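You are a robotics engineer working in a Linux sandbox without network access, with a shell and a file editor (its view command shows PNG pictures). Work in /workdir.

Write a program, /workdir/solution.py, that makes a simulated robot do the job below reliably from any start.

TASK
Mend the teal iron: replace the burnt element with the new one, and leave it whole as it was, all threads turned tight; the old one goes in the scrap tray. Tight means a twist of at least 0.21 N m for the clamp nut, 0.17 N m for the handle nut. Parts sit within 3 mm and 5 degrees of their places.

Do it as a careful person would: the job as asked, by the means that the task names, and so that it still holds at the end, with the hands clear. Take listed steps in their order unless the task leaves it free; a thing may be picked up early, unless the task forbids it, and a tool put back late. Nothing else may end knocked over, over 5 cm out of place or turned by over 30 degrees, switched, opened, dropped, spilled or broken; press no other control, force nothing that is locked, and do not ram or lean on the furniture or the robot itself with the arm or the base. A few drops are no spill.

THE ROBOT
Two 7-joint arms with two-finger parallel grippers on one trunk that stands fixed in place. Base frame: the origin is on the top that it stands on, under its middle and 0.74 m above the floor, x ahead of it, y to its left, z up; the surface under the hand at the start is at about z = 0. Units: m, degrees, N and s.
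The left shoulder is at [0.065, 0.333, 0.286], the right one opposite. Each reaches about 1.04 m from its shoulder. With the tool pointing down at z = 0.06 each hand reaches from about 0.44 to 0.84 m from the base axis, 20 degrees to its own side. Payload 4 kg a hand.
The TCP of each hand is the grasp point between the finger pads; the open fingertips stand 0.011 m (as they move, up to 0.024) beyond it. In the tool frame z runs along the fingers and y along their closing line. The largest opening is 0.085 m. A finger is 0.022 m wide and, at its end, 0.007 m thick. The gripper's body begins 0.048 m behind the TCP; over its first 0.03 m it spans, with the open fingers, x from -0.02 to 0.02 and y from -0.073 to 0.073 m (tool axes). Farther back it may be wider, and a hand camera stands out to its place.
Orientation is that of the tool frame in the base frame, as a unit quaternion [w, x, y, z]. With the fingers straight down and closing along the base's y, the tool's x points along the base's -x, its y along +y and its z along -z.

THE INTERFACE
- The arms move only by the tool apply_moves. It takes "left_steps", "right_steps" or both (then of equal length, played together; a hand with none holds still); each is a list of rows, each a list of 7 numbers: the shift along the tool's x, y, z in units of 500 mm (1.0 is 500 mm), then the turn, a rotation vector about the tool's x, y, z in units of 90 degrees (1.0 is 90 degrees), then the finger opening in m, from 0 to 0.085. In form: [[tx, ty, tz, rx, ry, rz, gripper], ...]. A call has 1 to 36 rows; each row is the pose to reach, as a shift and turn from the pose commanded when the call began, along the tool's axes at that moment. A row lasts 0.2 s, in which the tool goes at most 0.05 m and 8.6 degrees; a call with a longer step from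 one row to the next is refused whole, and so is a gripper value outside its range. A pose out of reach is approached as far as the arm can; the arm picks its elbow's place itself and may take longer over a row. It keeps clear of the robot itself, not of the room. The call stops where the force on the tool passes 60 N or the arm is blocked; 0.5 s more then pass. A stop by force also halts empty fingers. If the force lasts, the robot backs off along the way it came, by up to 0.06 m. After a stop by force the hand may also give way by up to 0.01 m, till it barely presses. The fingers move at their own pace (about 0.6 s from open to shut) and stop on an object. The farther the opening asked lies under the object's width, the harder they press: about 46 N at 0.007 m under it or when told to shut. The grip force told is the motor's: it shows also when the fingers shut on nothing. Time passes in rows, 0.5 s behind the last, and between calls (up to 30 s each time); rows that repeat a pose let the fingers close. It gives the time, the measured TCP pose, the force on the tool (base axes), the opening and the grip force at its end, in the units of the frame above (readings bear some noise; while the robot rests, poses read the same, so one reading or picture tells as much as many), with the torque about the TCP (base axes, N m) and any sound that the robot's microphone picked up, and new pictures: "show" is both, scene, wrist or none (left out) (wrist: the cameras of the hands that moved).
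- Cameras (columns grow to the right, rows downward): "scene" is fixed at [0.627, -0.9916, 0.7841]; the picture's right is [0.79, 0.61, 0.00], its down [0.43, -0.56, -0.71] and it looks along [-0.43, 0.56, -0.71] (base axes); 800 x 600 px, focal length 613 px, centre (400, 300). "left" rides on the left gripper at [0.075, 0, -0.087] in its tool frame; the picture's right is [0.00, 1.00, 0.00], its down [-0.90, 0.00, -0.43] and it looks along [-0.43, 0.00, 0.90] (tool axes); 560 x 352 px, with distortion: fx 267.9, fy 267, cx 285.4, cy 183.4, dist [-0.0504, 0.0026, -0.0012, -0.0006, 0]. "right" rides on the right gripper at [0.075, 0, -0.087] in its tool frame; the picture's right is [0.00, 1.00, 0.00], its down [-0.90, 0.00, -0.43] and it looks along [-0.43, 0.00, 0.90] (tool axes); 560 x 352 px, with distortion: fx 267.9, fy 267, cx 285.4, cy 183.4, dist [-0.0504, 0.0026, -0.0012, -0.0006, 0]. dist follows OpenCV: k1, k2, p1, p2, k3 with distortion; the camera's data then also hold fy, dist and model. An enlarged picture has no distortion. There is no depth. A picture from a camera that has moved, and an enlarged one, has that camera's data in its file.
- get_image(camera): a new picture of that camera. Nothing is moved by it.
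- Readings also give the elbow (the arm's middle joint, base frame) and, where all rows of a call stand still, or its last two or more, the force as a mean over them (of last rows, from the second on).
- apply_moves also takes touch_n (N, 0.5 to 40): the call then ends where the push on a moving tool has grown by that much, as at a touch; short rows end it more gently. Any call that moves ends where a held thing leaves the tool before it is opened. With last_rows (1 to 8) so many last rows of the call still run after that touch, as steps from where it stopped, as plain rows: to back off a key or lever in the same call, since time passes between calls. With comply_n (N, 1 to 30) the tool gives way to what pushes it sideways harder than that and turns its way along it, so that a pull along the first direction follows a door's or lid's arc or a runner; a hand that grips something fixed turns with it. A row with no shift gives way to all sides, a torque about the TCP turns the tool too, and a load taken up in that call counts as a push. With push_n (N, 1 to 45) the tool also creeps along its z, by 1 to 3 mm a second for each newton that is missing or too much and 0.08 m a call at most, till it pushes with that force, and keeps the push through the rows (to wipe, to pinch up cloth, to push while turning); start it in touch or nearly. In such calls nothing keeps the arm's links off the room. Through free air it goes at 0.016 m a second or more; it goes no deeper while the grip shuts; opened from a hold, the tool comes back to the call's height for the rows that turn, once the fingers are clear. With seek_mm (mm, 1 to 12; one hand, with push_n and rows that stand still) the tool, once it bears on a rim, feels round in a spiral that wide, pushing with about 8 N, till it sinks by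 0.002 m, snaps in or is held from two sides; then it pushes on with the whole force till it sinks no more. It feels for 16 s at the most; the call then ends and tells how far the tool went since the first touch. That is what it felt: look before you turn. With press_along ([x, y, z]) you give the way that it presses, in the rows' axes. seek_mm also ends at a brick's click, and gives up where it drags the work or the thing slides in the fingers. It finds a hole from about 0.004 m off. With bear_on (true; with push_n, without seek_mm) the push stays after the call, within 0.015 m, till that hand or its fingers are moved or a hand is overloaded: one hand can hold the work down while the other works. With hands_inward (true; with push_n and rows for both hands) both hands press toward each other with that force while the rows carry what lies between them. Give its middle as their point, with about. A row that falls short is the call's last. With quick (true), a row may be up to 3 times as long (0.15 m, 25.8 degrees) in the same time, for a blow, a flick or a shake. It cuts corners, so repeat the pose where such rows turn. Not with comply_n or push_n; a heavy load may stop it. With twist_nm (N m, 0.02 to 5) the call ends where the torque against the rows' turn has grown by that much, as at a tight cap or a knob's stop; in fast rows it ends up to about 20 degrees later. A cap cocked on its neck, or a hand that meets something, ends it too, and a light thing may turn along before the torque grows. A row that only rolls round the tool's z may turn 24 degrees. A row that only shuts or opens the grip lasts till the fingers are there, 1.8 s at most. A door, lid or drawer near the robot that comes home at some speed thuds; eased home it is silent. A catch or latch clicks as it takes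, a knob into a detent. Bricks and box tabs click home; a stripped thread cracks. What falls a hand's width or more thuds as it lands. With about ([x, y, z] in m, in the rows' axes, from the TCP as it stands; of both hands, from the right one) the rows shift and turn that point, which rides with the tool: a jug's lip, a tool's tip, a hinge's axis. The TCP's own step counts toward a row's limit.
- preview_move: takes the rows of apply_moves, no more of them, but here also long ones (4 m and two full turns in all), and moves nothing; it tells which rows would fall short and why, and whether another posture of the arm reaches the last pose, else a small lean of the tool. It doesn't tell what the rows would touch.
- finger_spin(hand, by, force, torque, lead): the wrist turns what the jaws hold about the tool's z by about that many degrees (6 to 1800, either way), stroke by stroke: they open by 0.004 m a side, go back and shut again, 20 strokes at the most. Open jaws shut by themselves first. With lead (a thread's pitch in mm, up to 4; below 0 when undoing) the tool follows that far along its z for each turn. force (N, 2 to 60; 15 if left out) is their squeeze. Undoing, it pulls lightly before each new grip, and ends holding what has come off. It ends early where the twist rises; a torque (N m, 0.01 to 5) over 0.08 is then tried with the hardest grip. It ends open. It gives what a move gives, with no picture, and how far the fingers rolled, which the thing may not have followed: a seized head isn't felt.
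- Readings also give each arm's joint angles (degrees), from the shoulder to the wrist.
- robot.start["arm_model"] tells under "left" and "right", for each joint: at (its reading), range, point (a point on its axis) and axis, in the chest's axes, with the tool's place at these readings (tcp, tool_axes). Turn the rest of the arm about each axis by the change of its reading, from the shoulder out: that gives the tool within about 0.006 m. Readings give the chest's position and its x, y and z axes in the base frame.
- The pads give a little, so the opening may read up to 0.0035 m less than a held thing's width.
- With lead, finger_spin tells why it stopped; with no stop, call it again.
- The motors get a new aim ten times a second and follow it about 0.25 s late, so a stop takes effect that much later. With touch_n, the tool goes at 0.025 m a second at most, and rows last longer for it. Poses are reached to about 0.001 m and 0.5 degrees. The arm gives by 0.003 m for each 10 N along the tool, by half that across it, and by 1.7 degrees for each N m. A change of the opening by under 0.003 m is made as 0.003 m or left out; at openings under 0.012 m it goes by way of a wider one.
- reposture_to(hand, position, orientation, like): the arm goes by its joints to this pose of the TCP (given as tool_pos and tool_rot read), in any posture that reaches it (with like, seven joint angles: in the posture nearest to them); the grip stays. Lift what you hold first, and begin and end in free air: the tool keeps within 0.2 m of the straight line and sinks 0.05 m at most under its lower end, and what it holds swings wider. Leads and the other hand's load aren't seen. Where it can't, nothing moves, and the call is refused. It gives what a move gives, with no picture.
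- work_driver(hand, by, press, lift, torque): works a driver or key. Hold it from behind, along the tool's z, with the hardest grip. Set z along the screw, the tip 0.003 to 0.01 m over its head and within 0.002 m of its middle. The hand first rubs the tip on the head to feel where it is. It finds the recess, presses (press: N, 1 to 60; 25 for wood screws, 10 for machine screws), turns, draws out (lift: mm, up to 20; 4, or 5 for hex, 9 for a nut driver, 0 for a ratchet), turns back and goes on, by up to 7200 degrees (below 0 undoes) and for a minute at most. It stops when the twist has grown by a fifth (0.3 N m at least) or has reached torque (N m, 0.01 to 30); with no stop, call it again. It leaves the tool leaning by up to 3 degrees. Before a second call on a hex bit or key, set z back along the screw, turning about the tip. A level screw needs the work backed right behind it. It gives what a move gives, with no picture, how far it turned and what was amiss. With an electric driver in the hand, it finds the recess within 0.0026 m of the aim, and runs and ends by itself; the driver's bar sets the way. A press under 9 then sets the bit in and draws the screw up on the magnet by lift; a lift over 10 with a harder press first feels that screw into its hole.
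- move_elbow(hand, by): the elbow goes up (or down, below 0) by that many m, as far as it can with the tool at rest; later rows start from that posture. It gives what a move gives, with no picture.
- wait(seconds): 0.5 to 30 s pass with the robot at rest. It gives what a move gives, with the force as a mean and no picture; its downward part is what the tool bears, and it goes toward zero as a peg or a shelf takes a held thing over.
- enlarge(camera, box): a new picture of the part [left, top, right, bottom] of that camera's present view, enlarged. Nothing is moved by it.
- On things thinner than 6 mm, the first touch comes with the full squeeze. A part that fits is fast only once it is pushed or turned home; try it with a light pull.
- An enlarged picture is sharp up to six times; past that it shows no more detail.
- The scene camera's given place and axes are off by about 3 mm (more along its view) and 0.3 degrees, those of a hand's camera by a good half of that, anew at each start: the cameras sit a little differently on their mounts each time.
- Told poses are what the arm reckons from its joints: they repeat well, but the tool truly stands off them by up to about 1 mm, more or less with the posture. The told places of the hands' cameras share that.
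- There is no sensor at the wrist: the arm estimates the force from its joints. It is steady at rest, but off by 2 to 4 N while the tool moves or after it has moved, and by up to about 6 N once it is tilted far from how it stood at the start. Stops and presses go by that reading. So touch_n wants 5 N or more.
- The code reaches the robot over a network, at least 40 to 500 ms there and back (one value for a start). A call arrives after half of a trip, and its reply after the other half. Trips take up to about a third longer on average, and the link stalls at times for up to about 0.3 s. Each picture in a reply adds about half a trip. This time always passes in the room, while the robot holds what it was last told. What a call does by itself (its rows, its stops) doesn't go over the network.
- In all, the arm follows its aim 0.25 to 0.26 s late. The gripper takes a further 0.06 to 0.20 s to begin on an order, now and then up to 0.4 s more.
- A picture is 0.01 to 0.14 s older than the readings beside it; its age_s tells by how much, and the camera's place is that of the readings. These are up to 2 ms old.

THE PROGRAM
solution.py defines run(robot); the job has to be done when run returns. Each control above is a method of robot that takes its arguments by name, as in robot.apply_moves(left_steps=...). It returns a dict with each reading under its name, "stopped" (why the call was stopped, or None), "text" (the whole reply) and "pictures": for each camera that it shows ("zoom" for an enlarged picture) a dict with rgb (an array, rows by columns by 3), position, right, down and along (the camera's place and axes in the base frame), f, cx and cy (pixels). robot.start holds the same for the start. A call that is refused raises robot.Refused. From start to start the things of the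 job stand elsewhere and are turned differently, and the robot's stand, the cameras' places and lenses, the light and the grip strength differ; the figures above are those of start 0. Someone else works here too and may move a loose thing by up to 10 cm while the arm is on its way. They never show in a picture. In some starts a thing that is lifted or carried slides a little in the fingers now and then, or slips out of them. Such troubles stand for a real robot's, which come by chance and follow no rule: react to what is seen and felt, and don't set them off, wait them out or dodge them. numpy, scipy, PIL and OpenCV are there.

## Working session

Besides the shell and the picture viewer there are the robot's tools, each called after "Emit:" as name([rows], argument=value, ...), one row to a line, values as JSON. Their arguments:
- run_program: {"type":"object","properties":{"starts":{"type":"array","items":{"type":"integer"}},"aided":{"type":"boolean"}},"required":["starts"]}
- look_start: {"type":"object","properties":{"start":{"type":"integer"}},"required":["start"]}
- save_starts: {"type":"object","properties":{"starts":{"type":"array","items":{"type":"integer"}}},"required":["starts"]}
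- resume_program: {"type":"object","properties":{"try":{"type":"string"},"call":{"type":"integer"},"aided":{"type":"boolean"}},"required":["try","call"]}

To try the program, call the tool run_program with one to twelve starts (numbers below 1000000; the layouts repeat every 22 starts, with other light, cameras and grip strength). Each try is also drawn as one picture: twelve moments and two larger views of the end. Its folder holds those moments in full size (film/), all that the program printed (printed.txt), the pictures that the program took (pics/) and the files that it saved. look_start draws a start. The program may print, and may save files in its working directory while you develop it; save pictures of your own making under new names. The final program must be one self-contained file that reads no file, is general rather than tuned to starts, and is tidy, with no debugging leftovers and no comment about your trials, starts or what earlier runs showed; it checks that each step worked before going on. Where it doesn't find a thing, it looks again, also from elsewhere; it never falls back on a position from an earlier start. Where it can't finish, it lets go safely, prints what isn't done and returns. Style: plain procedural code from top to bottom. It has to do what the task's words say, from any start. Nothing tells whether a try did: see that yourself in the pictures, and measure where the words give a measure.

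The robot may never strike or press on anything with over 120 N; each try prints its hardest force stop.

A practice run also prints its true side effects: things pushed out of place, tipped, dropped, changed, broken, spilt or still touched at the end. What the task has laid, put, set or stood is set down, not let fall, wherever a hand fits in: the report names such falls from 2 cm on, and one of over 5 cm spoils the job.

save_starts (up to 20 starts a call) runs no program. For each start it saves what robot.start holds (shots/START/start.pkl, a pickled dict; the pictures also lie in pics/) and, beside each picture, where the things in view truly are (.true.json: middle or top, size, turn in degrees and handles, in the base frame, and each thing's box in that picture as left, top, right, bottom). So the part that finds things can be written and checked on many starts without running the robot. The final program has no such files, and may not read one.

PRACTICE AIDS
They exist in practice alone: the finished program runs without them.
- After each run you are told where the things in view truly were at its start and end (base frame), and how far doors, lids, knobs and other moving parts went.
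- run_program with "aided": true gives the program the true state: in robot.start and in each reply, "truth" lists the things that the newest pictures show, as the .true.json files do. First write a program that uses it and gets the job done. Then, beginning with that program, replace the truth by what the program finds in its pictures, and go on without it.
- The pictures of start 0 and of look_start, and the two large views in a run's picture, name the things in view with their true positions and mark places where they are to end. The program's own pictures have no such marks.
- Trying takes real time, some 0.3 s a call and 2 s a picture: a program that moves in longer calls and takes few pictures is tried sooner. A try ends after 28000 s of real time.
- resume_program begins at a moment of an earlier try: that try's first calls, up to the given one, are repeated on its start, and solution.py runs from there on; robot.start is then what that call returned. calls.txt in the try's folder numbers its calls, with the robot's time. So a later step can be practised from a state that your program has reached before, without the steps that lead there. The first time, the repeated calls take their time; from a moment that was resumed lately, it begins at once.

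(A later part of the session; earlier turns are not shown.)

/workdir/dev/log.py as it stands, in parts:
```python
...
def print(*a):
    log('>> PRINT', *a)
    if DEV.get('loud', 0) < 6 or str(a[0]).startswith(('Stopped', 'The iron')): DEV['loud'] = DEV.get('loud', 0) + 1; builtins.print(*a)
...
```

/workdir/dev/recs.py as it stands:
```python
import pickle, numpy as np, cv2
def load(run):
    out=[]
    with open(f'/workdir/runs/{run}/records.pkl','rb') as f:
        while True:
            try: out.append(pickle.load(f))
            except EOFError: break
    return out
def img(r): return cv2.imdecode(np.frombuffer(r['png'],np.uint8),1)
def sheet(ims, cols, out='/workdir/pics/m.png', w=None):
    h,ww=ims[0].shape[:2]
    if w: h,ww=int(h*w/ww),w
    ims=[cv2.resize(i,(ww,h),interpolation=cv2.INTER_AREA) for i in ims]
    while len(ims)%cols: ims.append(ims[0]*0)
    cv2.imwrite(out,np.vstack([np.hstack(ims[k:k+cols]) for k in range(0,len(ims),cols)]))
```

```bash
cd /workdir && cat src/f_job.py
```

```text
# ---------------------------------------------------------------- handling the parts

def seat(name):
    """Where a part comes to rest on the iron: a nut does so on top of its thread."""
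    return PLACE['sole'] @ SEAT[name] @ pose(z=TURNS * PITCH.get(name, 0))


def apart(A, B):
    """How far the ends of a part at A are from those of one at B."""
    ends = np.array([[0.06, 0, 0], [-0.06, 0, 0], [0, 0, 0.03]])
    return np.linalg.norm(moved(A, ends) - moved(B, ends), axis=1).max()


def come_clear(hand):
    """Take the empty hand straight up."""
    told = ARM[hand]['told']
    if told[2] < 0.165:
        glide(hand, [hovering(told)], 0.02)


def come_down(hand, goal):
    glide(hand, [raised(goal, ARM[hand]['told'][2] - goal[2])])
    if feel(hand, goal) > 0.001:
        raise Trouble('the %s hand met something on its way down' % hand)


def check_grip(name, hand):
    widths = (GRIP[name][2], 0.016) if 'element' in name else (GRIP[name][2],)
    if min(abs(NOW[hand + '_gripper_width'] - width) for width in widths) > 0.004:
        raise Trouble('the fingers did not close on the %s' % name)


def grasp(name, hand):
    set_fingers(hand, 0)
    check_grip(name, hand)


def release(name, hand):
    follow_hand(hand)
    ARM[hand]['hold'] = None
    set_fingers(hand, GRIP[name][3])


def approach(name, route, alone=True):
    """Look at a part from above and come down round it; tell whether it still lay where the route begins."""
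    hand, keys, before = route['hand'], route['keys'], PLACE[name]
    begin(route, GRIP[name][3], alone)
    if not sighted(name, hand):
        locate(name)
    if apart(before, PLACE[name]) > 0.005:
        return False
    grip = numbers(PLACE[name] @ route['hold'], keys[1])
    keys[:3] += grip - keys[1]
    come_down(hand, grip)
    return True


def take(name, route):
    grasp(name, route['hand'])
    ARM[route['hand']].update(hold=route['hold'], part=name)


def lift(name, route):
    if feel(route['hand'], route['keys'][2], force=10) > 0.002:
        raise Stuck('the %s does not come up' % name)
    FITTED.discard(name)


def part_plate(route):
    """Take the plate off the burnt element, which clings to it unless the fingertips bear on it."""
    hand, keys = route['hand'], route['keys']
    feel(hand, raised(keys[1], -0.009), 0.002, 5, near=0.009)
    take('plate', route)
    lower = tool(hand)[2, 3] - keys[1][2]
    keys[:] = raised(keys, lower)
    ARM[hand]['hold'] = route['hold'] = pose(z=lower) @ route['hold']
    glide(hand, [raised(keys[1], 0.022)])
    if element_sticks(hand):
        lay_down('plate', hand, keys[1])
        raise Trouble('the burnt element clings to the plate')
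    lift('plate', route)


def lay_down(name, hand, goal):
    """Lower a part till it touches, and let go of it there."""
    left = feel(hand, raised(goal, 0.008)) or feel(hand, raised(goal, -0.008), 0.002, near=0.012)
    if not 0 < left < 0.014:
        raise Trouble('the %s found no rest where it should' % name)
    release(name, hand)


def slide_on(name, hand, goal):
    """Lower a part along the studs or the spindle till it is home, and let go of it there."""
    for seek in (2, 4, 0):
        feel(hand, raised(goal, -0.005), 0.003, near=0.008)
        if ARM[hand]['told'][2] - goal[2] < (0.0055 if name == 'knob' else 0.003):
            release(name, hand)
            FITTED.add(name)
            return
        if seek:
            push(hand, 8, seek_mm=seek)
            goal = np.r_[ARM[hand]['told'][:2], goal[2:]]
    raise Trouble('the %s does not go home' % name)


def press_knob(hand):
    """Press the knob home with the shut fingers."""
    told = ARM[hand]['told']
    top = pose(*PLACE['knob'][:2, 3], SEAT['knob'][2, 3] + SOLIDS['knob'][0][2], *told[3:])
    goal = numbers(top @ pose(0.011 * np.clip(-told[4] / 5, -1, 1), z=-finger_end(0)), told)
    glide(hand, [raised(told, 0.028), raised(goal, 0.012)])
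    set_fingers(hand, 0)
    for _ in range(3):
        feel(hand, raised(goal, -0.004), 0.002, near=0.01)
        before = tool(hand)[2, 3]
        push(hand, 45)
        home = 'snap' in NOW['text'] or 0.0012 < before - tool(hand)[2, 3] < 0.005 or before < goal[2] + 0.0005
        glide(hand, [raised(goal, 0.012)])
        if home:
            return set_fingers(hand, GRIP['knob'][3])
    raise Trouble('the knob does not snap home')


def deliver(name, route, target):
    """Carry a lifted part to the end of its route and leave it there."""
    hand, keys = route['hand'], route['keys']
    glide(hand, keys[3:5])
    ARM[hand]['hold'] = hold = held_as(name, hand)
    follow_hand(hand)
    fitting = over_iron(name, route['goal'])
    if fitting and apart(np.linalg.inv(hold), np.linalg.inv(route['hold'])) > 0.004:
        raise Trouble('the %s has slid in the fingers' % name)
    if target == 'tray':
        before = PLACE['tray']
        if not sighted('tray', hand) or apart(before, PLACE['tray']) > 0.005:
            raise Trouble('the tray is not where it was')
    if fitting:
        home = seat(name)
        home[:3, :3] = route['goal'][:3, :3] if name in PITCH else home[:3, :3]
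        goal = numbers(home @ hold, keys[5])
        glide(hand, [raised(goal, keys[4][2] - keys[5][2])] * 3)
        slide_on(name, hand, goal)
        if name == 'knob':
            press_knob(hand)
    else:
        lay_down(name, hand, keys[5])
    glide(hand, [raised(ARM[hand]['told'], keys[6][2] - ARM[hand]['told'][2])], 0.02)
    if not sighted(name, hand):
        locate(name)
    if fitting or over_iron(name, matrices(keys[1]) @ np.linalg.inv(hold)):
        sighted('sole', hand)


def free_hands():
    """After trouble: lay down what is still held, and take both hands up."""
    for hand in HANDS:
        hold, name = ARM[hand]['hold'], ARM[hand]['part']
        if hold is not None:
            follow_hand(hand)
            if name in FITTED:
                feel(hand, raised(ARM[hand]['told'], -0.14), 0.003)
            else:
                spots, cost = free_spots(name, (0,) if name in ROUND else range(0, 360, 30))
                routes = (plan_carry(hand, name, [spots[k]], hold=hold) for k in np.argsort(cost)[:400:8])
                route = next(filter(None, routes), None)
                if route:
                    feel(hand, route['keys'][2], force=10)
                    glide(hand, route['keys'][3:5])
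                feel(hand, raised(ARM[hand]['told'], -0.3), 0.004)
            release(name, hand)
        elif ARM[hand]['opening'] == 0:
            set_fingers(hand, min(WIDE, NOW[hand + '_gripper_width'] + 0.012))
        come_clear(hand)


def plan_route(name, target):
    if target == 'bench':
        return persistently(plan_knob) if name == 'knob' and name in FITTED else persistently(plan_parking, name)
    goals = tray_goals() if target == 'tray' else [seat(name)]
    return persistently(plan_move, name, goals) or plan_staging(name, goals)


def arrived(name, target):
    if target == 'tray':
        local = moved(np.linalg.inv(PLACE['tray']) @ PLACE[name], SKIN[name])
        return (np.abs(local).max(0) < [0.104, 0.054, 0.03]).all()
    return (name in FITTED) == (target == 'iron')


def bring(name, target):
    """Bring a part to the bench, the tray or the iron, however many goes that takes."""
    for _ in range(12):
        if arrived(name, target):
            return
        route = plan_route(name, target)
        if not route:
            raise Trouble('no way to bring the %s to the %s' % (name, target))
        hand = route['hand']
        try:
            if target == 'iron' and NOW['sole seen by'] != hand:
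                locate('sole', [hand])
            if target == 'tray':
                before = PLACE['tray']
                locate('tray')
                if apart(before, PLACE['tray']) > 0.004:
                    continue
            if 'helper' in route:
                pull_knob(route)
            elif not approach(name, route):
                continue
            elif name == 'plate' and 'burnt element' in FITTED and name in FITTED:
                part_plate(route)
            else:
                take(name, route)
                lift(name, route)
            deliver(name, route, target)
        except Trouble as trouble:
            print(trouble)
            free_hands()
            locate(name)
            if isinstance(trouble, Stuck) and name in PITCH:
                undo(name, 2)
    raise Trouble('the %s is not on the %s' % (name, target))


def pull_knob(route):
    """Pull the knob off its spindle while the other hand holds the iron down by its hood."""
    hand, helper = route['hand'], route['helper']
    far = helper['hand']
    begin(helper, helper['opening'])
    glide(far, helper['keys'][1:], 0.015)
    try:
        if not feel(far, raised(helper['keys'][1], -0.012), 0.002, near=0.012):
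            raise Trouble('the %s hand did not find the hood' % far)
        push(far, 45, bear_on=True)
        if not approach('knob', route, alone=False):
            raise Trouble('the knob is not where it was')
        take('knob', route)
        for force in (36, 8):
            if not glide(hand, [raised(route['keys'][1], 0.035)], 0.002, touch_n=force):
                break
        lift('knob', route)
    finally:
        glide(far, helper['keys'][::-1], 0.015)
    rest(far)


# ---------------------------------------------------------------- threads

def come_to_nut(name, way):
    """Plan the strokes for a nut, and grip it ready for the first."""
    strokes = persistently(plan_strokes, name, way)
    if not strokes:
        raise Trouble('no room to turn the %s' % name)
    hand = strokes['hand']
    begin(strokes, GRIP[name][3])
    if not sighted(name, hand):
        raise Trouble('the %s is not where it was' % name)
    come_down(hand, round_nut(name, strokes['spins'][:1], strokes['lean'])[0])
    grasp(name, hand)
    return strokes


def leave_nut(name, hand):
    set_fingers(hand, GRIP[name][3])
    come_clear(hand)
    sighted('sole', hand)


def regrip(name, strokes, step):
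    """Let go of the nut, roll back at the same pace to where the strokes begin, and grip it again."""
    hand, lean, first = strokes['hand'], strokes['lean'], strokes['spins'][0]
    told = ARM[hand]['told']
    way_back = np.linspace(told[3], first, int(abs(told[3] - first) / step) + 2)
    back = list(round_nut(name, way_back, lean))
    play(hand, [told, *back, back[-1]], [GRIP[name][3]] * (len(back) + 1) + [0])
    check_grip(name, hand)


def stroke(name, strokes, press=0., **options):
    """Turn the gripped nut, following its thread; give the turns made and whether the twist ended them."""
    hand, lean, (first, last) = strokes['hand'], strokes['lean'], strokes['spins'][[0, -1]]
    step = 8 if lean else 15.5 if options else 23.5
    spins = np.linspace(first, last, int(abs(last - first) / step) + 2)
    height = PLACE[name][2, 3] - SEAT[name][2, 3]
    rise = np.clip(height + PITCH[name] * (spins - first) / 360, 0, (TURNS + 0.3) * PITCH[name]) - height
    keys = round_nut(name, spins, lean) + np.outer(rise - press * (spins != first), [0, 0, 1, 0, 0, 0])
    stopped = play(hand, keys[1:], **options)
    at = int(np.argmin(np.abs(spins - ARM[hand]['told'][3])))
    PLACE[name] = pose(z=rise[at]) @ PLACE[name]
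    regrip(name, strokes, step)
    return abs(spins[at] - first) / 360, stopped


def room_for_stroke(name, strokes):
    """Whether the arm, whose elbow wanders from stroke to stroke, can make one more."""
    hand = strokes['hand']
    path = round_nut(name, np.r_[strokes['spins'], strokes['spins'][-2::-1]], strokes['lean'])
    return (abs(joints(hand)[2]) < 1.2
            and first_clear(hand, [path], GRIP[name][3], obstacles(hand, [name]), joints(hand)) is not None)


def undo(name, turns):
    while turns > 0:
        strokes = come_to_nut(name, 1)
        turns -= stroke(name, strokes)[0]
        while turns > 0 and room_for_stroke(name, strokes):
            turns -= stroke(name, strokes)[0]
        leave_nut(name, strokes['hand'])


def tighten(name):
    """Run a nut down till three strokes in a row end at a twist well above the one asked for."""
    turns, stops = 0, 0
    while stops < 3 and turns < 2 * TURNS:
        strokes, room = come_to_nut(name, -1), True
        while stops < 3 and turns < 2 * TURNS and room:
            made, stopped = stroke(name, strokes, 0.0008 * (turns < 1.2), twist_nm=0.3 if turns < TURNS + 2 else 0.25)
            turns, stops = turns + made, stops + 1 if stopped else 0
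            room = room_for_stroke(name, strokes)
        leave_nut(name, strokes['hand'])
    if stops < 3 or turns < TURNS - 1.5:
        raise Trouble('the %s does not %s' % (name, 'get tight' if stops < 3 else 'run down its thread'))
    PLACE[name] = pose(*PLACE[name][:2, 3], SEAT[name][2, 3])


# ---------------------------------------------------------------- the job

def make_room():
    """Lay the new element where a hand can take it to the iron, and keep a spot for each part."""
    goals = [PLACE['sole'] @ SEAT['new element']]
    if not without(SEAT, plan_move, 'new element', goals):
        route = plan_staging('new element', goals)
        if route and approach('new element', route):
            take('new element', route)
            lift('new element', route)
            deliver('new element', route, 'bench')
    keep_spots()


def run(robot):
    NOW.update(robot.start, robot=robot, jitter=0, backward=False)
    for hand in HANDS:
        ARM[hand] = dict(read_arm(robot.start, hand), told=numbers(tool(hand)), opening=WIDE, hold=None, part=None)
    parts = list(SEAT)[:7]
    left = ['take the %s off' % name for name in parts] + ['scrap the burnt element']
    left += ['fit the %s' % name for name in ['new element'] + parts[::-1]]
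    try:
        survey()
        make_room()
        for name in parts:
            if name in PITCH:
                undo(name, TURNS + 1)
            bring(name, 'bench')
            left.pop(0)
        bring('burnt element', 'tray')
        left.pop(0)
        for name in ['new element'] + parts[::-1]:
            bring(name, 'iron')
            if name in PITCH:
                tighten(name)
            left.pop(0)
        for hand in HANDS:
            rest(hand)
        print('The iron is mended.')
    except (Trouble, robot.Refused) as trouble:
        print('Stopped, as %s. Not done: %s.' % (trouble, '; '.join(left)))
        free_hands()
```

```bash
cd /workdir && cat dev/truth.py dev/log.py dev/see.py dev/ed.py
```

```text
# ---- truth in place of perception
TN = {'rear nut': ('handle nut', 0, .007), 'front nut': ('handle nut', 0, .007), 'handle': ('iron handle', 0, .029), 'knob': ('heat knob', 0, .007), 'hood': ('iron hood', .004, .023),
      'clamp nut': ('clamp nut', 0, .0065), 'plate': ('pressure plate', .0105, .0055), 'burnt element': ('burnt element', .0025, .0115), 'new element': ('new element', .0025, .0115),
      'sole': ('soleplate', .011, .07), 'tray': ('scrap tray', 0, .004), 'leaflet': ('leaflet', 0, .133)}
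def true_pose(name, near=None):
    n, du, dz = TN[name]
    c = [t for t in NOW.get('truth') or [] if t['name'] == n]
    if near is None and name in PLACE: near = PLACE[name][:3, 3]
    if n == 'handle nut':
        o = PLACE['front nut' if name == 'rear nut' else 'rear nut'][:3, 3] + [0, 0, .007]
        c = [t for t in c if np.linalg.norm(t['centre'] - o) > 0.012]
    if not c: return None, None
    t = min(c, key=lambda t: np.linalg.norm(np.array(t.get('centre', t.get('top'))) - near) if near is not None else 0)
    T = pose(*t.get('centre', t.get('top')), t['yaw'] + 90 * (name == 'tray')) @ pose(-du, 0, -dz)
    if name in PITCH and name in PLACE: T[:3, :3] = pose(yaw=numbers(PLACE[name])[3])[:3, :3]
    if name == 'tray' and name in PLACE and T[:3, 0] @ PLACE[name][:3, 0] < 0: T = T @ pose(yaw=180)
    if name in ('sole', 'tray', 'leaflet') or T[2, 3] < 0.002: T[2, 3] = 0
    return T, t
def ask_truth(name, cams):
    T, t = true_pose(name)
    for c in cams:
        if T is None: command('get_image', camera=c); T, t = true_pose(name)
    return T, t
def accept(name, T, t):
    log('   truth', name, t.get('centre', t.get('top')), t['yaw'], t.get('tilt'), 'off', (T - PLACE[name])[:3, 3] * 1000 if name in PLACE else '')
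    if t.get('tilt', 0) > 12: log('>> TUMBLED', name, t); raise SystemError('tumbled ' + name + str(t))
    PLACE[name] = T
    if name in SEAT: (FITTED.add if over_iron(name, T) else FITTED.discard)(name)
def sighted(name, hand):
    view = snapshot(hand, moved(PLACE[name], SKIN[name])); record('sight', name, view)
    T, t = ask_truth(name, (hand, 'scene'))
    if name == 'sole': NOW['sole seen by'] = hand
    if T is None: log('   no truth for', name); return name in ('sole', 'tray')
    if apart(T, PLACE[name]) > 0.015: log('>> MOVED', name, numbers(T), numbers(PLACE[name])); return False
    accept(name, T, t); return True
def locate(name, hands=None):
    route = plan_view(PLACE[name][:3, 3] * [1, 1, 0] + [0, 0, 0.04], 0.33, hands)
    if not route: log('>> NO VIEW', name); hand = hands[0] if hands else 'right'
    else: begin(route, ARM[route['hand']]['opening']); hand = route['hand']
    view = snapshot(hand); record('wide', name, view)
    T, t = ask_truth(name, (hand, 'scene', OTHER[hand]))
    if T is None:
        if name in ('leaflet', 'sole'): return
        raise Trouble('the %s is lost' % name)
    accept(name, T, t)
    if name != 'leaflet': sighted(name, hand)
def held_as(name, hand):
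    follow_hand(hand)
    view = snapshot(hand, moved(PLACE[name], SKIN[name]), 0.01); record('held', name, view)
    T, t = ask_truth(name, (hand, 'scene')); hold = ARM[hand]['hold']
    if T is None: log('   no truth for held', name); return hold
    d = (np.linalg.inv(tool(hand))[:3, :3] @ (T - PLACE[name])[:3, 3])
    log('>> held', name, 'slide', (d * 1000).round(1), 'tilt', t['tilt'], 'yaw', round(wrapped(t['yaw'] - numbers(PLACE[name])[3])), 'w', NOW[hand + '_gripper_width'])
    return hold if np.linalg.norm(d) < 0.0015 else hold @ pose(*-d)
def element_sticks(hand):
    view = snapshot(hand, moved(PLACE['burnt element'], SKIN['burnt element'])); record('stick', 'burnt element', view)
    T, t = ask_truth('burnt element', (hand, 'scene')); log('>> stick', t); return T is not None and T[2, 3] > 0.024
def survey():
    start = NOW['robot'].start
    for h in HANDS: ARM[h]['mount'] = np.linalg.inv(tool(h)) @ camera_pose(start['pictures'][h])
    S = true_pose('sole')[0]
    if S is None: S = true_pose('hood')[0]; S[2, 3] = 0
    PLACE['sole'] = PLACE['jig'] = PLACE['kits'] = PLACE['backdrop'] = S
    for n in list(SEAT)[:8]: PLACE[n] = S @ SEAT[n]; FITTED.add(n)
    for n, d in (('tray', pose(-0.22, 0, 0, 90)), ('new element', pose(0.22)), ('leaflet', pose(-0.03, 0.33))):
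        T = true_pose(n, (S @ d)[:3, 3])[0]; PLACE[n] = S @ d if T is None or np.linalg.norm((T - S @ d)[:3, 3]) > 0.25 else T
    for h in HANDS: ARM[h]['rest'] = rest_posture(h)
    for h in HANDS:
        for g in (0.02, 0.06, WIDE): set_fingers(h, g); record('fingers', h, snapshot(h, moved(tool(h), np.array([[0, -g / 2, 0.02], [0, g / 2, 0.02]])), 0.015))
    for h in HANDS: rest(h)
    record('scene', 'all', snapshot('scene')); record('scene', 'iron', snapshot('scene', moved(S, SKIN['jig']), 0.1))
    for n in ('leaflet', 'tray', 'new element', 'sole'):
        keep = PLACE[n]; locate(n)
        if n == 'leaflet' and np.linalg.norm((PLACE[n] - keep)[:3, 3]) > 0.2: PLACE[n] = keep

# ---- development logging
import pickle, time, traceback, builtins
np.set_printoptions(precision=4, suppress=True, linewidth=220)
DEV = dict(n=0, pic=0, truth={})
def log(*a):
    with open('log.txt', 'a') as f: builtins.print(*a, file=f)
def print(*a):
    log('>> PRINT', *a)
    if DEV.get('loud', 0) < 6 or str(a[0]).startswith(('Stopped', 'The iron')): DEV['loud'] = DEV.get('loud', 0) + 1; builtins.print(*a)
_command = command
def command(control, **k):
    try: r = _command(control, **k)
    except NOW['robot'].Refused as e: log('REFUSED', control, e); raise
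    DEV['n'] += 1
    if control not in ('enlarge', 'get_image'):
        h = k.get('hand') or ('left' if 'left_steps' in k else 'right')
        ks = {a: (np.round(b).tolist() if a == 'like' else b) for a, b in k.items() if 'steps' not in a and a not in ('hand', 'position', 'orientation', 'press_along')}
        extra = [l for l in r['text'].split('\n') if not l.startswith(('left_', 'right_', 'time', 'chest', 'stop', 'truth', 'left joints', 'right joints'))]
        s = numbers(tool(h))
        log(f"{DEV['n']} [{NOW['time']:.0f}] {h[0]} {control[:5]}{len(k.get(h + '_steps', []))} {ks or ''} p{NOW[h + '_tool_pos']} a{s[3:].round().tolist()} F{NOW[h + '_wrist_force']} T{NOW[h + '_ft_torque'][2]} w{NOW[h + '_gripper_width']} q{[round(x) for x in NOW[h + '_joint angles']]} {(r['stopped'] or '').replace('the force on the tool changed by as much as was asked', 'TOUCH').split('; the commanded')[0][11:130]} {str(extra or '')[:300]}")
    return r
def record(kind, name, view, **more):
    DEV['pic'] += 1
    rec = dict(kind=kind, name=name, view={k: v for k, v in view.items() if k in ('camera', 'pose', 'f', 'centre', 'size')}, png=cv2.imencode('.png', view['rgb'][..., ::-1])[1].tobytes(), n=DEV['n'], time=NOW['time'],
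               place=dict(PLACE), fitted=set(FITTED), truth=NOW.get('truth'), tools={h: tool(h) for h in HANDS}, widths={h: NOW[h + '_gripper_width'] for h in HANDS},
               joints={h: joints(h) for h in HANDS}, holds={h: (ARM[h]['part'], ARM[h]['hold']) for h in HANDS}, **more)
    with open('records.pkl', 'ab') as f: pickle.dump(rec, f)
def traced(name):
    f = globals()[name]
    def g(*a, **k):
        t = time.process_time(); log(f"## [{NOW['time']:.0f}] {name}", *[x for x in a if isinstance(x, (str, int, float))])
        r = f(*a, **k)
        if name.startswith(('plan', 'twist', 'keep', 'element', 'persist')): log('   ->', f'{time.process_time() - t:.1f}s', {a: (np.round(b, 3).tolist() if a != 'keys' else np.round(np.array(b)[[1, 5] if len(b) > 6 else [0]], 3).tolist()) for a, b in r.items() if a in ('keys', 'lean', 'cost')} if isinstance(r, dict) else r)
        return r
    globals()[name] = g
for _n in ('bring', 'plan_route', 'undo', 'tighten', 'press_knob', 'come_to_nut', 'part_plate', 'pull_knob', 'slide_on', 'lay_down', 'free_hands', 'keep_spots', 'lift', 'approach'): traced(_n)
_run = run
def run(robot):
    pickle.dump(robot.start, open('start.pkl', 'wb'))
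    try: _run(robot)
    except Exception: log(traceback.format_exc()); builtins.print(traceback.format_exc()[-600:])
import sys,time,glob,pickle,json
sys.path.insert(0,'/workdir/dev')
from recs import *
for f in ('a_kin','b_model','c_plan','d_move','e_see'): exec(compile(open(f'/workdir/src/{f}.py').read(),f,'exec'))
src=open('/workdir/dev/truth.py').read(); exec(src[:src.index('def ask_truth')])
np.set_printoptions(precision=2,suppress=True,linewidth=200)
RUNS=sorted(p.split('/')[-2] for p in glob.glob('/workdir/runs/03[2-9]*/records.pkl'))
def hand_prisms(w):
    return [(slab(a[0],b[0],(b[1]-a[1])/2,v=(a[1]+b[1])/2)[::10],a[2],b[2]) for a,b in hand_boxes(w)[:7]]
def view_of(r,fix=None):
    PLACE.clear(); PLACE.update(r['place']); FITTED.clear(); FITTED.update(r['fitted']); NOW['truth']=r['truth']
    v=dict(r['view'],rgb=img(r)[...,::-1].copy())
    c=v['camera']
    if fix is not None and c in fix: v['pose']=r['tools'][c]@fix[c]@np.linalg.inv(r['tools'][c])@v['pose']
    v['screens']=[(n,T,LOOKS[n][0],0.0008) for n,T in PLACE.items() if n in SEAT or n=='sole']+[(h,r['tools'][h],hand_prisms(r['widths'][h]),0.0005) for h in HANDS]
    return v
def overlay(v,name,T,k=1,col=(0,0,255),im=None):
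    if im is None: im=cv2.resize(v['rgb'][...,::-1],None,fx=k,fy=k,interpolation=cv2.INTER_CUBIC)
    f=edges_in(v,name,T)
    if len(f):
        for p in pixels(v,moved(T,f[:,:3])): cv2.circle(im,tuple(np.round(((p+.5)*k-.5)*8).astype(int).tolist()),6,col,-1,cv2.LINE_AA,3)
    return im
exec(open('/workdir/src/f_job.py').read())
MOUNTS=pickle.load(open('/tmp/mounts.pkl','rb'))
def fix_of(run): return {h:MOUNTS[run,h][0] for h in HANDS if (run,h) in MOUNTS}
def start_view(k,cam='scene'):
    d=json.load(open(f'/workdir/shots/{k}/pics/000_{cam}.json')); rgb=cv2.imread(f'/workdir/shots/{k}/pics/000_{cam}.png')[...,::-1].copy()
    if 'dist' in d: rgb=cv2.undistort(rgb,np.array([[d['f'],0,d['cx']],[0,d['f'],d['cy']],[0,0,1]]),np.array(d['dist']))
    NOW['truth']=[t for c in ('scene','left','right') for t in json.load(open(f'/workdir/shots/{k}/pics/000_{c}.true.json'))['things']]
    PLACE.clear(); FITTED.clear()
    return dict(camera=cam,pose=camera_pose(d),f=d['f'],centre=np.array([d['cx'],d['cy']]),size=np.array(rgb.shape[1::-1]),rgb=rgb,screens=[])
A,B,C,D,E,F=['/workdir/src/'+n for n in ('a_kin.py','b_model.py','c_plan.py','d_move.py','e_see.py','f_job.py')]
def sub(path, old, new, count=1):
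    s=open(path).read(); assert old in s, (path, old[:60]); open(path,'w').write(s.replace(old,new,count))
def cut(path, start, end, new=''):
    s=open(path).read(); a=s.index(start); b=s.index(end,a) if end else len(s); open(path,'w').write(s[:a]+new+s[b:])
```

```bash
cd /workdir && for f in dev/mounts.py dev/t_held.py dev/t_rep2.py dev/t_sight.py dev/t_rep.py dev/recs.py dev/offline.py dev/emu.py; do echo "=== $f"; cat $f; done; ls runs | tail -30; ls /tmp/mounts.pkl /tmp/o1.txt
```

```text
=== dev/mounts.py
from see import *
out={}
for run in RUNS[int(sys.argv[1])::2]:
    R=load(run); rows={h:[] for h in HANDS}; seen={}
    for i,r in enumerate(R):
        n=r['name']
        if r['kind']!='sight' or n=='tray' or n=='sole' and len(r['fitted'])<8: continue
        v=view_of(r); T0,t=true_pose(n)
        if T0 is None or t.get('tilt',0)>0: continue
        if n=='sole':
            if r['n']>70 or ('nuts',0) in seen: continue
            n='nuts'
        if n in ROUND or n in FITTED and n in('handle','plate') or n not in FITTED and T0[2,3]>0.002: continue
        key=(n,n in FITTED); seen[key]=seen.get(key,0)+1
        if seen[key]>2: continue
        c=[fitted(v,n,pose(z=dz)@T0,0.005,1.5,np.array([.003,.003,.003,2,0,0])) for dz in (-0.003,0.003)]
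        m,T=max(c,key=lambda p:p[0])
        if m>0.45: rows[v['camera']].append((i,n,T0,T,r['tools'][v['camera']],v['pose'],m))
    for h in HANDS:
        if len(rows[h])<2: continue
        A=[];b=[]
        for i,n,T0,T,tl,cam,m in rows[h]:
            p=moved(T,np.array([[0,0,max(q[2] for q in LOOKS[n][0])]]))[0]; q=tl[:3,:3].T@(p-cam[:3,3])
            A.append(np.c_[tl[:3,:3]@np.c_[np.eye(3),np.cross(np.eye(3),q).T],np.eye(3)]); b.append((T0-T)[:3,3])
        A=np.concatenate(A);b=np.concatenate(b); s=np.array([.002]*3+[.002]*3+[.0006]*3)
        x=np.linalg.lstsq(np.r_[A*s/0.0005,np.eye(9)],np.r_[b/0.0005,np.zeros(9)],rcond=None)[0]*s
        e=(b-A@x).reshape(-1,3)*1000
        c=(np.linalg.inv(tl)@cam)[:3,3]; F=np.eye(4); F[:3,:3]=Rotation.from_rotvec(x[3:6]).as_matrix(); F[:3,3]=c-F[:3,:3]@c+x[:3]
        out[run,h]=F,rows[h],x[6:]
        print(run[4:],h[0],len(rows[h]),'t',x[:3]*1000,'r',np.degrees(x[3:6]),'base',x[6:]*1000,'rms',np.sqrt((e**2).mean(0)),' '.join('%s%.1f'%(r[1][:2],z) for r,z in zip(rows[h],e[:,2])),flush=True)
pickle.dump(out,open(f'/tmp/mounts{sys.argv[1]}.pkl','wb'))
=== dev/t_held.py
from see import *
rows=[]
for run in RUNS[int(sys.argv[1])::2]:
    R=load(run); fix=fix_of(run)
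    for i,r in enumerate(R):
        n=r['name']
        if r['kind']!='held' or r['view']['camera'] not in fix: continue
        v=view_of(r,fix); T0=PLACE[n]; Tt,t=true_pose(n); t0=time.time()
        m,T=fitted_in_hand(v,n,T0,r['tools'][v['camera']]); dt=time.time()-t0
        d=numbers(np.linalg.inv(T0)@T,(0,)*6)*[1000,1000,1000,1,1,1]; dtr=(np.linalg.inv(T0)@Tt)[:3,3]*1000 if Tt is not None else np.zeros(3)
        rows.append((run,i,n,m,*d,*dtr,t['tilt'] if t else 0,dt))
pickle.dump(rows,open(f'/tmp/s{sys.argv[1]}.pkl','wb'))
=== dev/t_rep2.py
import pickle,numpy as np
np.set_printoptions(precision=1,suppress=True,linewidth=200)
rows=sum((pickle.load(open(f'/tmp/s{k}.pkl','rb')) for k in (0,1)),[])
for key in sorted({r[2] for r in rows}):
    a=np.array([r[3:] for r in rows if r[2]==key and max(map(abs,r[10:13]))<2.2])
    print('%-14s n=%3d merit min %.2f med %.2f | mean %s sd %s max %s %.1fs'%(key,len(a),a[:,0].min(),np.median(a[:,0]),a[:,1:7].mean(0),a[:,1:7].std(0),np.abs(a[:,1:7]).max(0),a[:,-1].mean()))
for r in rows:
    if max(map(abs,r[10:13]))>=2.2 or max(map(abs,r[4:7]))>2.8 or r[3]<0.42: print(r[0][4:],r[1],r[2],'%.2f'%r[3],np.array(r[4:10]),'truth',np.array(r[10:14]))
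=== dev/t_sight.py
from see import *
rng=np.random.default_rng(1); rows=[]
for run in RUNS[int(sys.argv[1])::2]:
    R=load(run); fix=fix_of(run); last=None; seen={}
    for i,r in enumerate(R):
        n=r['name']
        if r['kind']!='sight' or r['view']['camera'] not in fix: continue
        key=(n,n in r['fitted'],len(r['fitted'])); seen[key]=seen.get(key,0)+1
        if seen[key]>2 or n=='sole': continue
        v=view_of(r,fix); T0,t=true_pose(n)
        if T0 is None or t.get('tilt',0)>2: continue
        jobs=[(n,T0)]
        if n in FITTED and n not in ROUND and true_pose('sole')[0] is not None: jobs.append(('sole',true_pose('sole')[0]))
        for nm,T0 in jobs:
            t0=time.time()
            m,T=fitted(v,nm,T0@pose(*rng.uniform(-.003,.003,2),0,rng.uniform(-2,2)*(nm not in ROUND))); dt=time.time()-t0
            a=rng.uniform(0,6.3); mf,Tf=fitted(v,nm,T0@pose(.02*np.cos(a),.02*np.sin(a),0,8))
            d=numbers(np.linalg.inv(T0)@T,(0,)*6)
            rows.append((run,i,nm if nm!='sole' else 'sole/'+n,nm in FITTED,m,mf,d[0]*1000,d[1]*1000,d[3],dt))
pickle.dump(rows,open(f'/tmp/s{sys.argv[1]}.pkl','wb'))
=== dev/t_rep.py
import pickle,numpy as np
rows=sum((pickle.load(open(f'/tmp/s{k}.pkl','rb')) for k in (0,1)),[])
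for key in sorted({r[2:4] for r in rows}):
    a=np.array([r[4:] for r in rows if r[2:4]==key])
    print('%-20s %d n=%3d merit min %.2f p10 %.2f med %.2f | false max %.2f p90 %.2f | mean %s sd %s max %s %.1fs'%(*key,len(a),a[:,0].min(),np.percentile(a[:,0],10),np.median(a[:,0]),a[:,1].max(),np.percentile(a[:,1],90),a[:,2:5].mean(0).round(2),a[:,2:5].std(0).round(2),np.abs(a[:,2:5]).max(0).round(1),a[:,5].mean()))
print([(r[0][4:],r[1],r[2],round(r[4],2),round(r[6],1),round(r[7],1)) for r in rows if r[4]<0.36 or max(abs(r[6]),abs(r[7]))>2.2])
=== dev/recs.py
import pickle, numpy as np, cv2
def load(run):
    out=[]
    with open(f'/workdir/runs/{run}/records.pkl','rb') as f:
        while True:
            try: out.append(pickle.load(f))
            except EOFError: break
    return out
def img(r): return cv2.imdecode(np.frombuffer(r['png'],np.uint8),1)
def sheet(ims, cols, out='/workdir/pics/m.png', w=None):
    h,ww=ims[0].shape[:2]
    if w: h,ww=int(h*w/ww),w
    ims=[cv2.resize(i,(ww,h),interpolation=cv2.INTER_AREA) for i in ims]
    while len(ims)%cols: ims.append(ims[0]*0)
    cv2.imwrite(out,np.vstack([np.hstack(ims[k:k+cols]) for k in range(0,len(ims),cols)]))
=== dev/offline.py
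import re,sys,time,json,pickle
sys.path.insert(0,'/workdir/dev')
from omap import ST
for f in ('a_kin','b_model','c_plan'): exec(compile(open(f'/workdir/src/{f}.py').read(),f,'exec'))
np.set_printoptions(precision=3,suppress=True,linewidth=200)
def setup(k):
    s=pickle.load(open(f'/workdir/shots/{k}/start.pkl','rb')); NOW.clear(); NOW.update(s); NOW['jitter']=0; NOW['backward']=False; PLACE.clear(); SPOT.clear(); WANTED.clear(); FITTED.clear()
    T={}
    for c in ('scene','left','right'):
        for t in json.load(open(f'/workdir/shots/{k}/pics/000_{c}.true.json'))['things']:
            if t['name']=='leaflet' and t['name'] in T and np.linalg.norm(np.array(t['centre'][:2])-ST[k][0])>np.linalg.norm(np.array(T['leaflet']['centre'][:2])-ST[k][0]): continue
            T[t['name']]=t
    PLACE['jig']=PLACE['sole']=PLACE['kits']=PLACE['backdrop']=pose(*ST[k][0],0,ST[k][1])
    for n in list(SEAT)[:-1]: PLACE[n]=PLACE['sole']@SEAT[n]; FITTED.add(n)
    t=T['new element']; PLACE['new element']=pose(*t['centre'][:2],0,t['yaw'])@pose(-0.002)
    t=T.get('scrap tray',dict(top=(PLACE['jig']@pose(-0.22,0.0))[:3,3],yaw=ST[k][1])); PLACE['tray']=pose(*t.get('top',t.get('centre'))[:2],0,t['yaw']+90)
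    t=T.get('leaflet'); 
    if t is None or np.linalg.norm(np.array(t['centre'][:2])-ST[k][0])>0.45: PLACE['leaflet']=PLACE['jig']@pose(-0.03,0.33)
    else: PLACE['leaflet']=pose(*t['centre'][:2],0,t['yaw'])
    for h in HANDS:
        ARM[h]=read_arm(s,h); ARM[h]['opening']=WIDE; ARM[h]['told']=numbers(forward(h,joints(h)[None])[0][0])
    for h in HANDS: ARM[h]['rest']=rest_posture(h)
DBG={}
def loc(T): 
    n=numbers(np.linalg.inv(PLACE['jig'])@T); return f'({n[0]:.2f},{n[1]:.2f},{n[3]:.0f})'
def goto(h,q,other=None):
    if other is None:
        o=OTHER[h]
        if np.abs(joints(o)-ARM[o]['rest']).max()>0.01:
            w=plan_travel(o,ARM[o]['rest'],obstacles(o,(),(joints(h),ARM[h]['opening']))); NOW[o+'_joint angles']=np.degrees(ARM[o]['rest']); ARM[o]['told']=numbers(forward(o,joints(o)[None])[0][0])
    DBG.update(h=h,q=q); w=plan_travel(h,q,eased(h,obstacles(h,(),(joints(OTHER[h]),ARM[OTHER[h]]['opening'])))); NOW[h+'_joint angles']=np.degrees(q); return len(w)
def follow(h,keys):
    q=joints(h)[None]
    for T in matrices(divided(np.array([keys]))[0]): q=inverse(h,T[None],q,3)[0]
    NOW[h+'_joint angles']=np.degrees(q[0]); ARM[h]['told']=np.array(keys[-1])
def do(name,r,other=None):
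    if not r: raise Trouble('no route '+name)
    n=goto(r['hand'],r['posture'],other); follow(r['hand'],r['keys']); PLACE[name]=r['goal']; ARM[r['hand']]['opening']=GRIP[name][3]
    (FITTED.add if over_iron(name,r['goal']) else FITTED.discard)(name)
    k=np.array(r['keys']); out.append(f"{name[:7]}:{r['hand'][0]}{'*'*(n-1)} l{-k[1,4]:.0f} t{k[5,3]-k[1,3]:.0f} z{(matrices(k[2])@np.linalg.inv(r['hold']))[2,3]:.2f}{'b' if np.abs(k[3]-(k[2]+k[4])/2).max()>0.01 else ''}"+('' if name in FITTED else loc(r['goal'])))
def strokes(name,way):
    r=persistently(plan_strokes,name,way); h,q=r['hand'],r['posture']; keys=np.r_[r['keys'],round_nut(name,r['spins'],r['lean'])]; n=goto(h,q); follow(h,np.r_[keys,keys[::-1]]); out.append(f"[{name[:5]} {h[0]}{'*'*(n-1)} l{-keys[1,4]:.0f} s{abs(keys[-1,3]-keys[1,3]):.0f}]")
anyhand=lambda *a:persistently(plan_move,*a)
def draw(k):
    im=np.full((380,560,3),255,np.uint8); J=np.linalg.inv(PLACE['jig'])
    def dots(P,c):
        for u,v,z in moved(J,P):
            if z<0.3: cv2.circle(im,(int(280+u*620),int(250-v*620)),1,c,-1)
    for n,T in PLACE.items(): dots(moved(T,SKIN[n]),(0,0,0) if n in('kits','backdrop','leaflet') else (0,0,255) if n=='tray' else (0,160,0) if 'element' in n else (150,150,150))
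    for n,T in SPOT.items(): dots(moved(T,SKIN[n]),(255,0,0))
    dots(TRUNK,(200,0,200))
    for h in HANDS: dots(at_height(disc(0.046,*column(h)[0,:2]),0),(200,0,200))
    cv2.line(im,(0,int(250+0.18*620)),(560,int(250+0.18*620)),(0,0,0)); cv2.putText(im,str(k),(10,30),0,1,(0,0,255),2); cv2.imwrite(f'/tmp/plan{k:02d}.png',im)
if __name__=='__main__':
  for k in map(int,sys.argv[1:]):
    setup(k); out=[]; t0=time.time()
    try:
        g=[PLACE['sole']@SEAT['new element']]; r=without(list(SEAT)[:8],plan_move,'new element',g); r2=None if r else plan_staging('new element',g)
        if r2: out.append('STAGE'); do('new element',r2)
        elif not r: out.append('NO STAGING')
        keep_spots(); out.append(f'spots {time.time()-t0:.0f}s')
        for name in list(SEAT)[:7]:
            if name in PITCH: strokes(name,1); PLACE[name]=PLACE[name]@pose(z=0.007)
            if name=='knob':
                r=persistently(plan_knob); p=r['helper']; h=p['hand']; keys=p['keys']; ARM[h]['opening']=p['opening']
                goto(h,p['posture']); follow(h,keys); out.append(f'<hold {h[0]} {loc(matrices(keys[1]))} l{-keys[1][4]:.0f} o{p["opening"]}>')
                goto(r['hand'],r['posture'],1); follow(r['hand'],r['keys'][:3]); follow(h,keys[::-1]); goto(h,ARM[h]['rest'],1); NOW[r['hand']+'_joint angles']=np.degrees(r['posture']); do(name,r)
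            else: do(name,persistently(plan_parking,name))
        draw(k)
        for name,goals in (('burnt element',[PLACE['tray']@pose(z=TRAY_FLOOR,yaw=y)@pose(-0.002) for y in (0,180)]),('new element',[PLACE['sole']@SEAT['new element']])):
            r=anyhand(name,goals)
            if not r:
                r=plan_staging(name,goals)
                if r: out.append('LATE STAGE'); do(name,r); r=anyhand(name,goals)
            if not r: out.append(f'NO DIRECT {name} {loc(PLACE[name])}'); PLACE[name]=goals[0]; FITTED.discard(name) if 'burnt' in name else FITTED.add(name)
            else: do(name,r)
        for name in list(SEAT)[6::-1]:
            r=anyhand(name,[PLACE['sole']@SEAT[name]@pose(z=0.007*(name in PITCH))])
            if not r:
                g=[PLACE['sole']@SEAT[name]@pose(z=0.007*(name in PITCH))]; r=plan_staging(name,g)
                if r: out.append('LATE STAGE'); do(name,r); r=anyhand(name,g)
            if not r: raise Trouble('no way back '+name)
            do(name,r)
            if name in PITCH: strokes(name,-1); PLACE[name]=PLACE['sole']@SEAT[name]
    except Trouble as e: draw(k); pickle.dump((dict(PLACE),set(FITTED),dict(SPOT),dict(NOW),{h:dict(ARM[h]) for h in HANDS},list(WANTED)),open(f'/tmp/st{k}.pkl','wb')); out.append('FAILED '+str(e)+(f" {np.degrees(joints(DBG['h'])).round()} {np.degrees(DBG['q']).round()}" if 'free way' in str(e) else ''))
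    open(f'/tmp/off{k}.txt','w').write(' '.join(out)); print(k,f'{time.time()-t0:.0f}s',' '.join(o for o in out if o.startswith(('STAGE','NO','LATE','FAIL','<','new','spots','burnt')) or re.search(r'l-?[23]\d|s[68]0',o)),flush=True)
=== dev/emu.py
import sys; sys.path.insert(0,'/workdir'); sys.path.insert(0,'/workdir/dev')
from kin import *
from lib import down, rows_to
s=pickle.load(open('/workdir/shots/3/start.pkl','rb'));M=model(s,'right')
def emu(q,p,R,n=30):
    q=np.radians(q);p0,R0=fk(M,q)[:2]
    for a,b in rows_to(p0,R0,[(np.array(p),R)],0,0.01,2): q,e=ik(M,a,b,q)
    return np.round(np.degrees(q),1)
print(emu(s['right_joint angles'],[0.5187,-0.2782,0.239],down(180,25)),[21.0,45.7,35.8,61.5,-20.4,104.7,-169.4])
print(emu([21.0,45.7,35.8,61.5,-20.4,104.7,-169.4],[0.5293,-0.317,0.1905],down(180)),[26.5,31.1,38.8,93.3,-21.5,63.0,-162.0])
print(emu([25.4,34.5,37.1,96.9,-24.2,56.8,-159.7],[0.5295,-0.3174,0.1471],down(359.9)),[-4.5,31.8,-8.9,95.4,5.9,53.3,-6.7])
print(emu([-4.5,31.8,-8.9,95.4,5.9,53.3,-6.7],[0.5295,-0.3174,0.1471],down(178)),[-30.8,43.5,-54.7,94.2,38.9,63.4,145.3])
print(emu([-31.2,38.6,-54.1,92.1,33.8,65.7,150.2],[0.6107,-0.2357,0.039],down(135)),[-7.6,55.2,-33.1,80.2,33.8,54.7,101.3])
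print(emu([-34.1,50.3,-85.9,104.0,51.4,77.8,170.8],[0.5713,-0.1951,0.0394],down(135)),[-10.7,57.6,-47.4,87.0,47.8,57.3,84.8])
print(emu([-31.5,35.6,-61.5,95.9,33.3,68.7,97.0],[0.357,-0.2769,0.2111],down(135)),[-49.5,20.5,-75.1,118.1,23.8,58.5,97.7])
print(emu([-62.7,40.0,-121.4,126.6,33.3,79.3,62.2],[0.5102,-0.2979,0.1986],down(135,25)),[-38.5,68.7,-90.1,75.4,44.6,98.1,94.3])
018_start4
019_start4
020_start4
021_start4
022_start4
023_start4
024_start4
025_start4
026_start2
027_start2
028_start0
028_start12
028_start4
029_start4
030_start4
031_start4
032_start12
032_start3
033_start23
033_start24
033_start25
033_start28
033_start30
033_start31
033_start32
033_start34
033_start35
033_start40
033_start41
033_start43
/tmp/mounts.pkl
/tmp/o1.txt
```

View /workdir/start0/pics/000_scene.png

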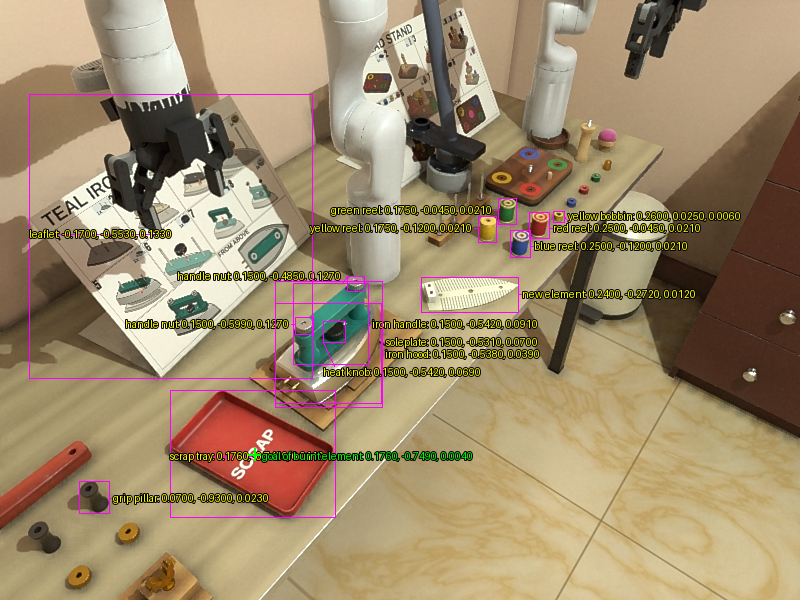

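```bash
cd /workdir/dev && cat > z.py <<'E'
from see import *
R=load('033_start23'); ims=[]; seen=set()
for r in R:
    k=(r['kind'],r['name'],r['name'] in r['fitted'])
    if r['kind'] in('sight','held') and k not in seen and r['name'] in ('knob','handle','hood','plate','new element','clamp nut','rear nut') :
        seen.add(k); im=img(r); cv2.putText(im,str(k),(5,20),0,0.6,(0,255,255),2); ims.append(im)
print(len(ims)); sheet(ims,4,w=400)
E
python z.py; grep -h "TUMBLED\|slipped" ../runs/03*/log.txt | cut -c1-250
```

```text
21
>> PRINT Stopped, as the knob has slipped out of the fingers. Not done: take the knob off; take the hood off; take the clamp nut off; take the plate off; scrap the burnt element; fit the new element; fit the plate; fit the clamp nut; fit the hood; fi
>> PRINT the handle has slipped out of the fingers
>> TUMBLED handle {'name': 'iron handle', 'centre': [0.388, -0.328, 0.018], 'size': [0.148, 0.029, 0.058], 'yaw': 135.0, 'tilt': 81, 'foot_top_z': [0.0, 0.037]}
    raise Dropped('the %s has slipped out of the fingers' % arm['part'])
<run_path>.Dropped: the handle has slipped out of the fingers
    if t.get('tilt', 0) > 12: log('>> TUMBLED', name, t); raise SystemError('tumbled ' + name + str(t))
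>> PRINT the handle has slipped out of the fingers
>> PRINT the hood has slipped out of the fingers
>> PRINT the handle has slipped out of the fingers
>> TUMBLED handle {'name': 'iron handle', 'centre': [0.231, -0.795, 0.015], 'size': [0.148, 0.029, 0.058], 'yaw': 81.0, 'tilt': 90, 'foot_top_z': [0.0, 0.029]}
    raise Dropped('the %s has slipped out of the fingers' % arm['part'])
<run_path>.Dropped: the handle has slipped out of the fingers
    if t.get('tilt', 0) > 12: log('>> TUMBLED', name, t); raise SystemError('tumbled ' + name + str(t))
>> PRINT the hood has slipped out of the fingers
```

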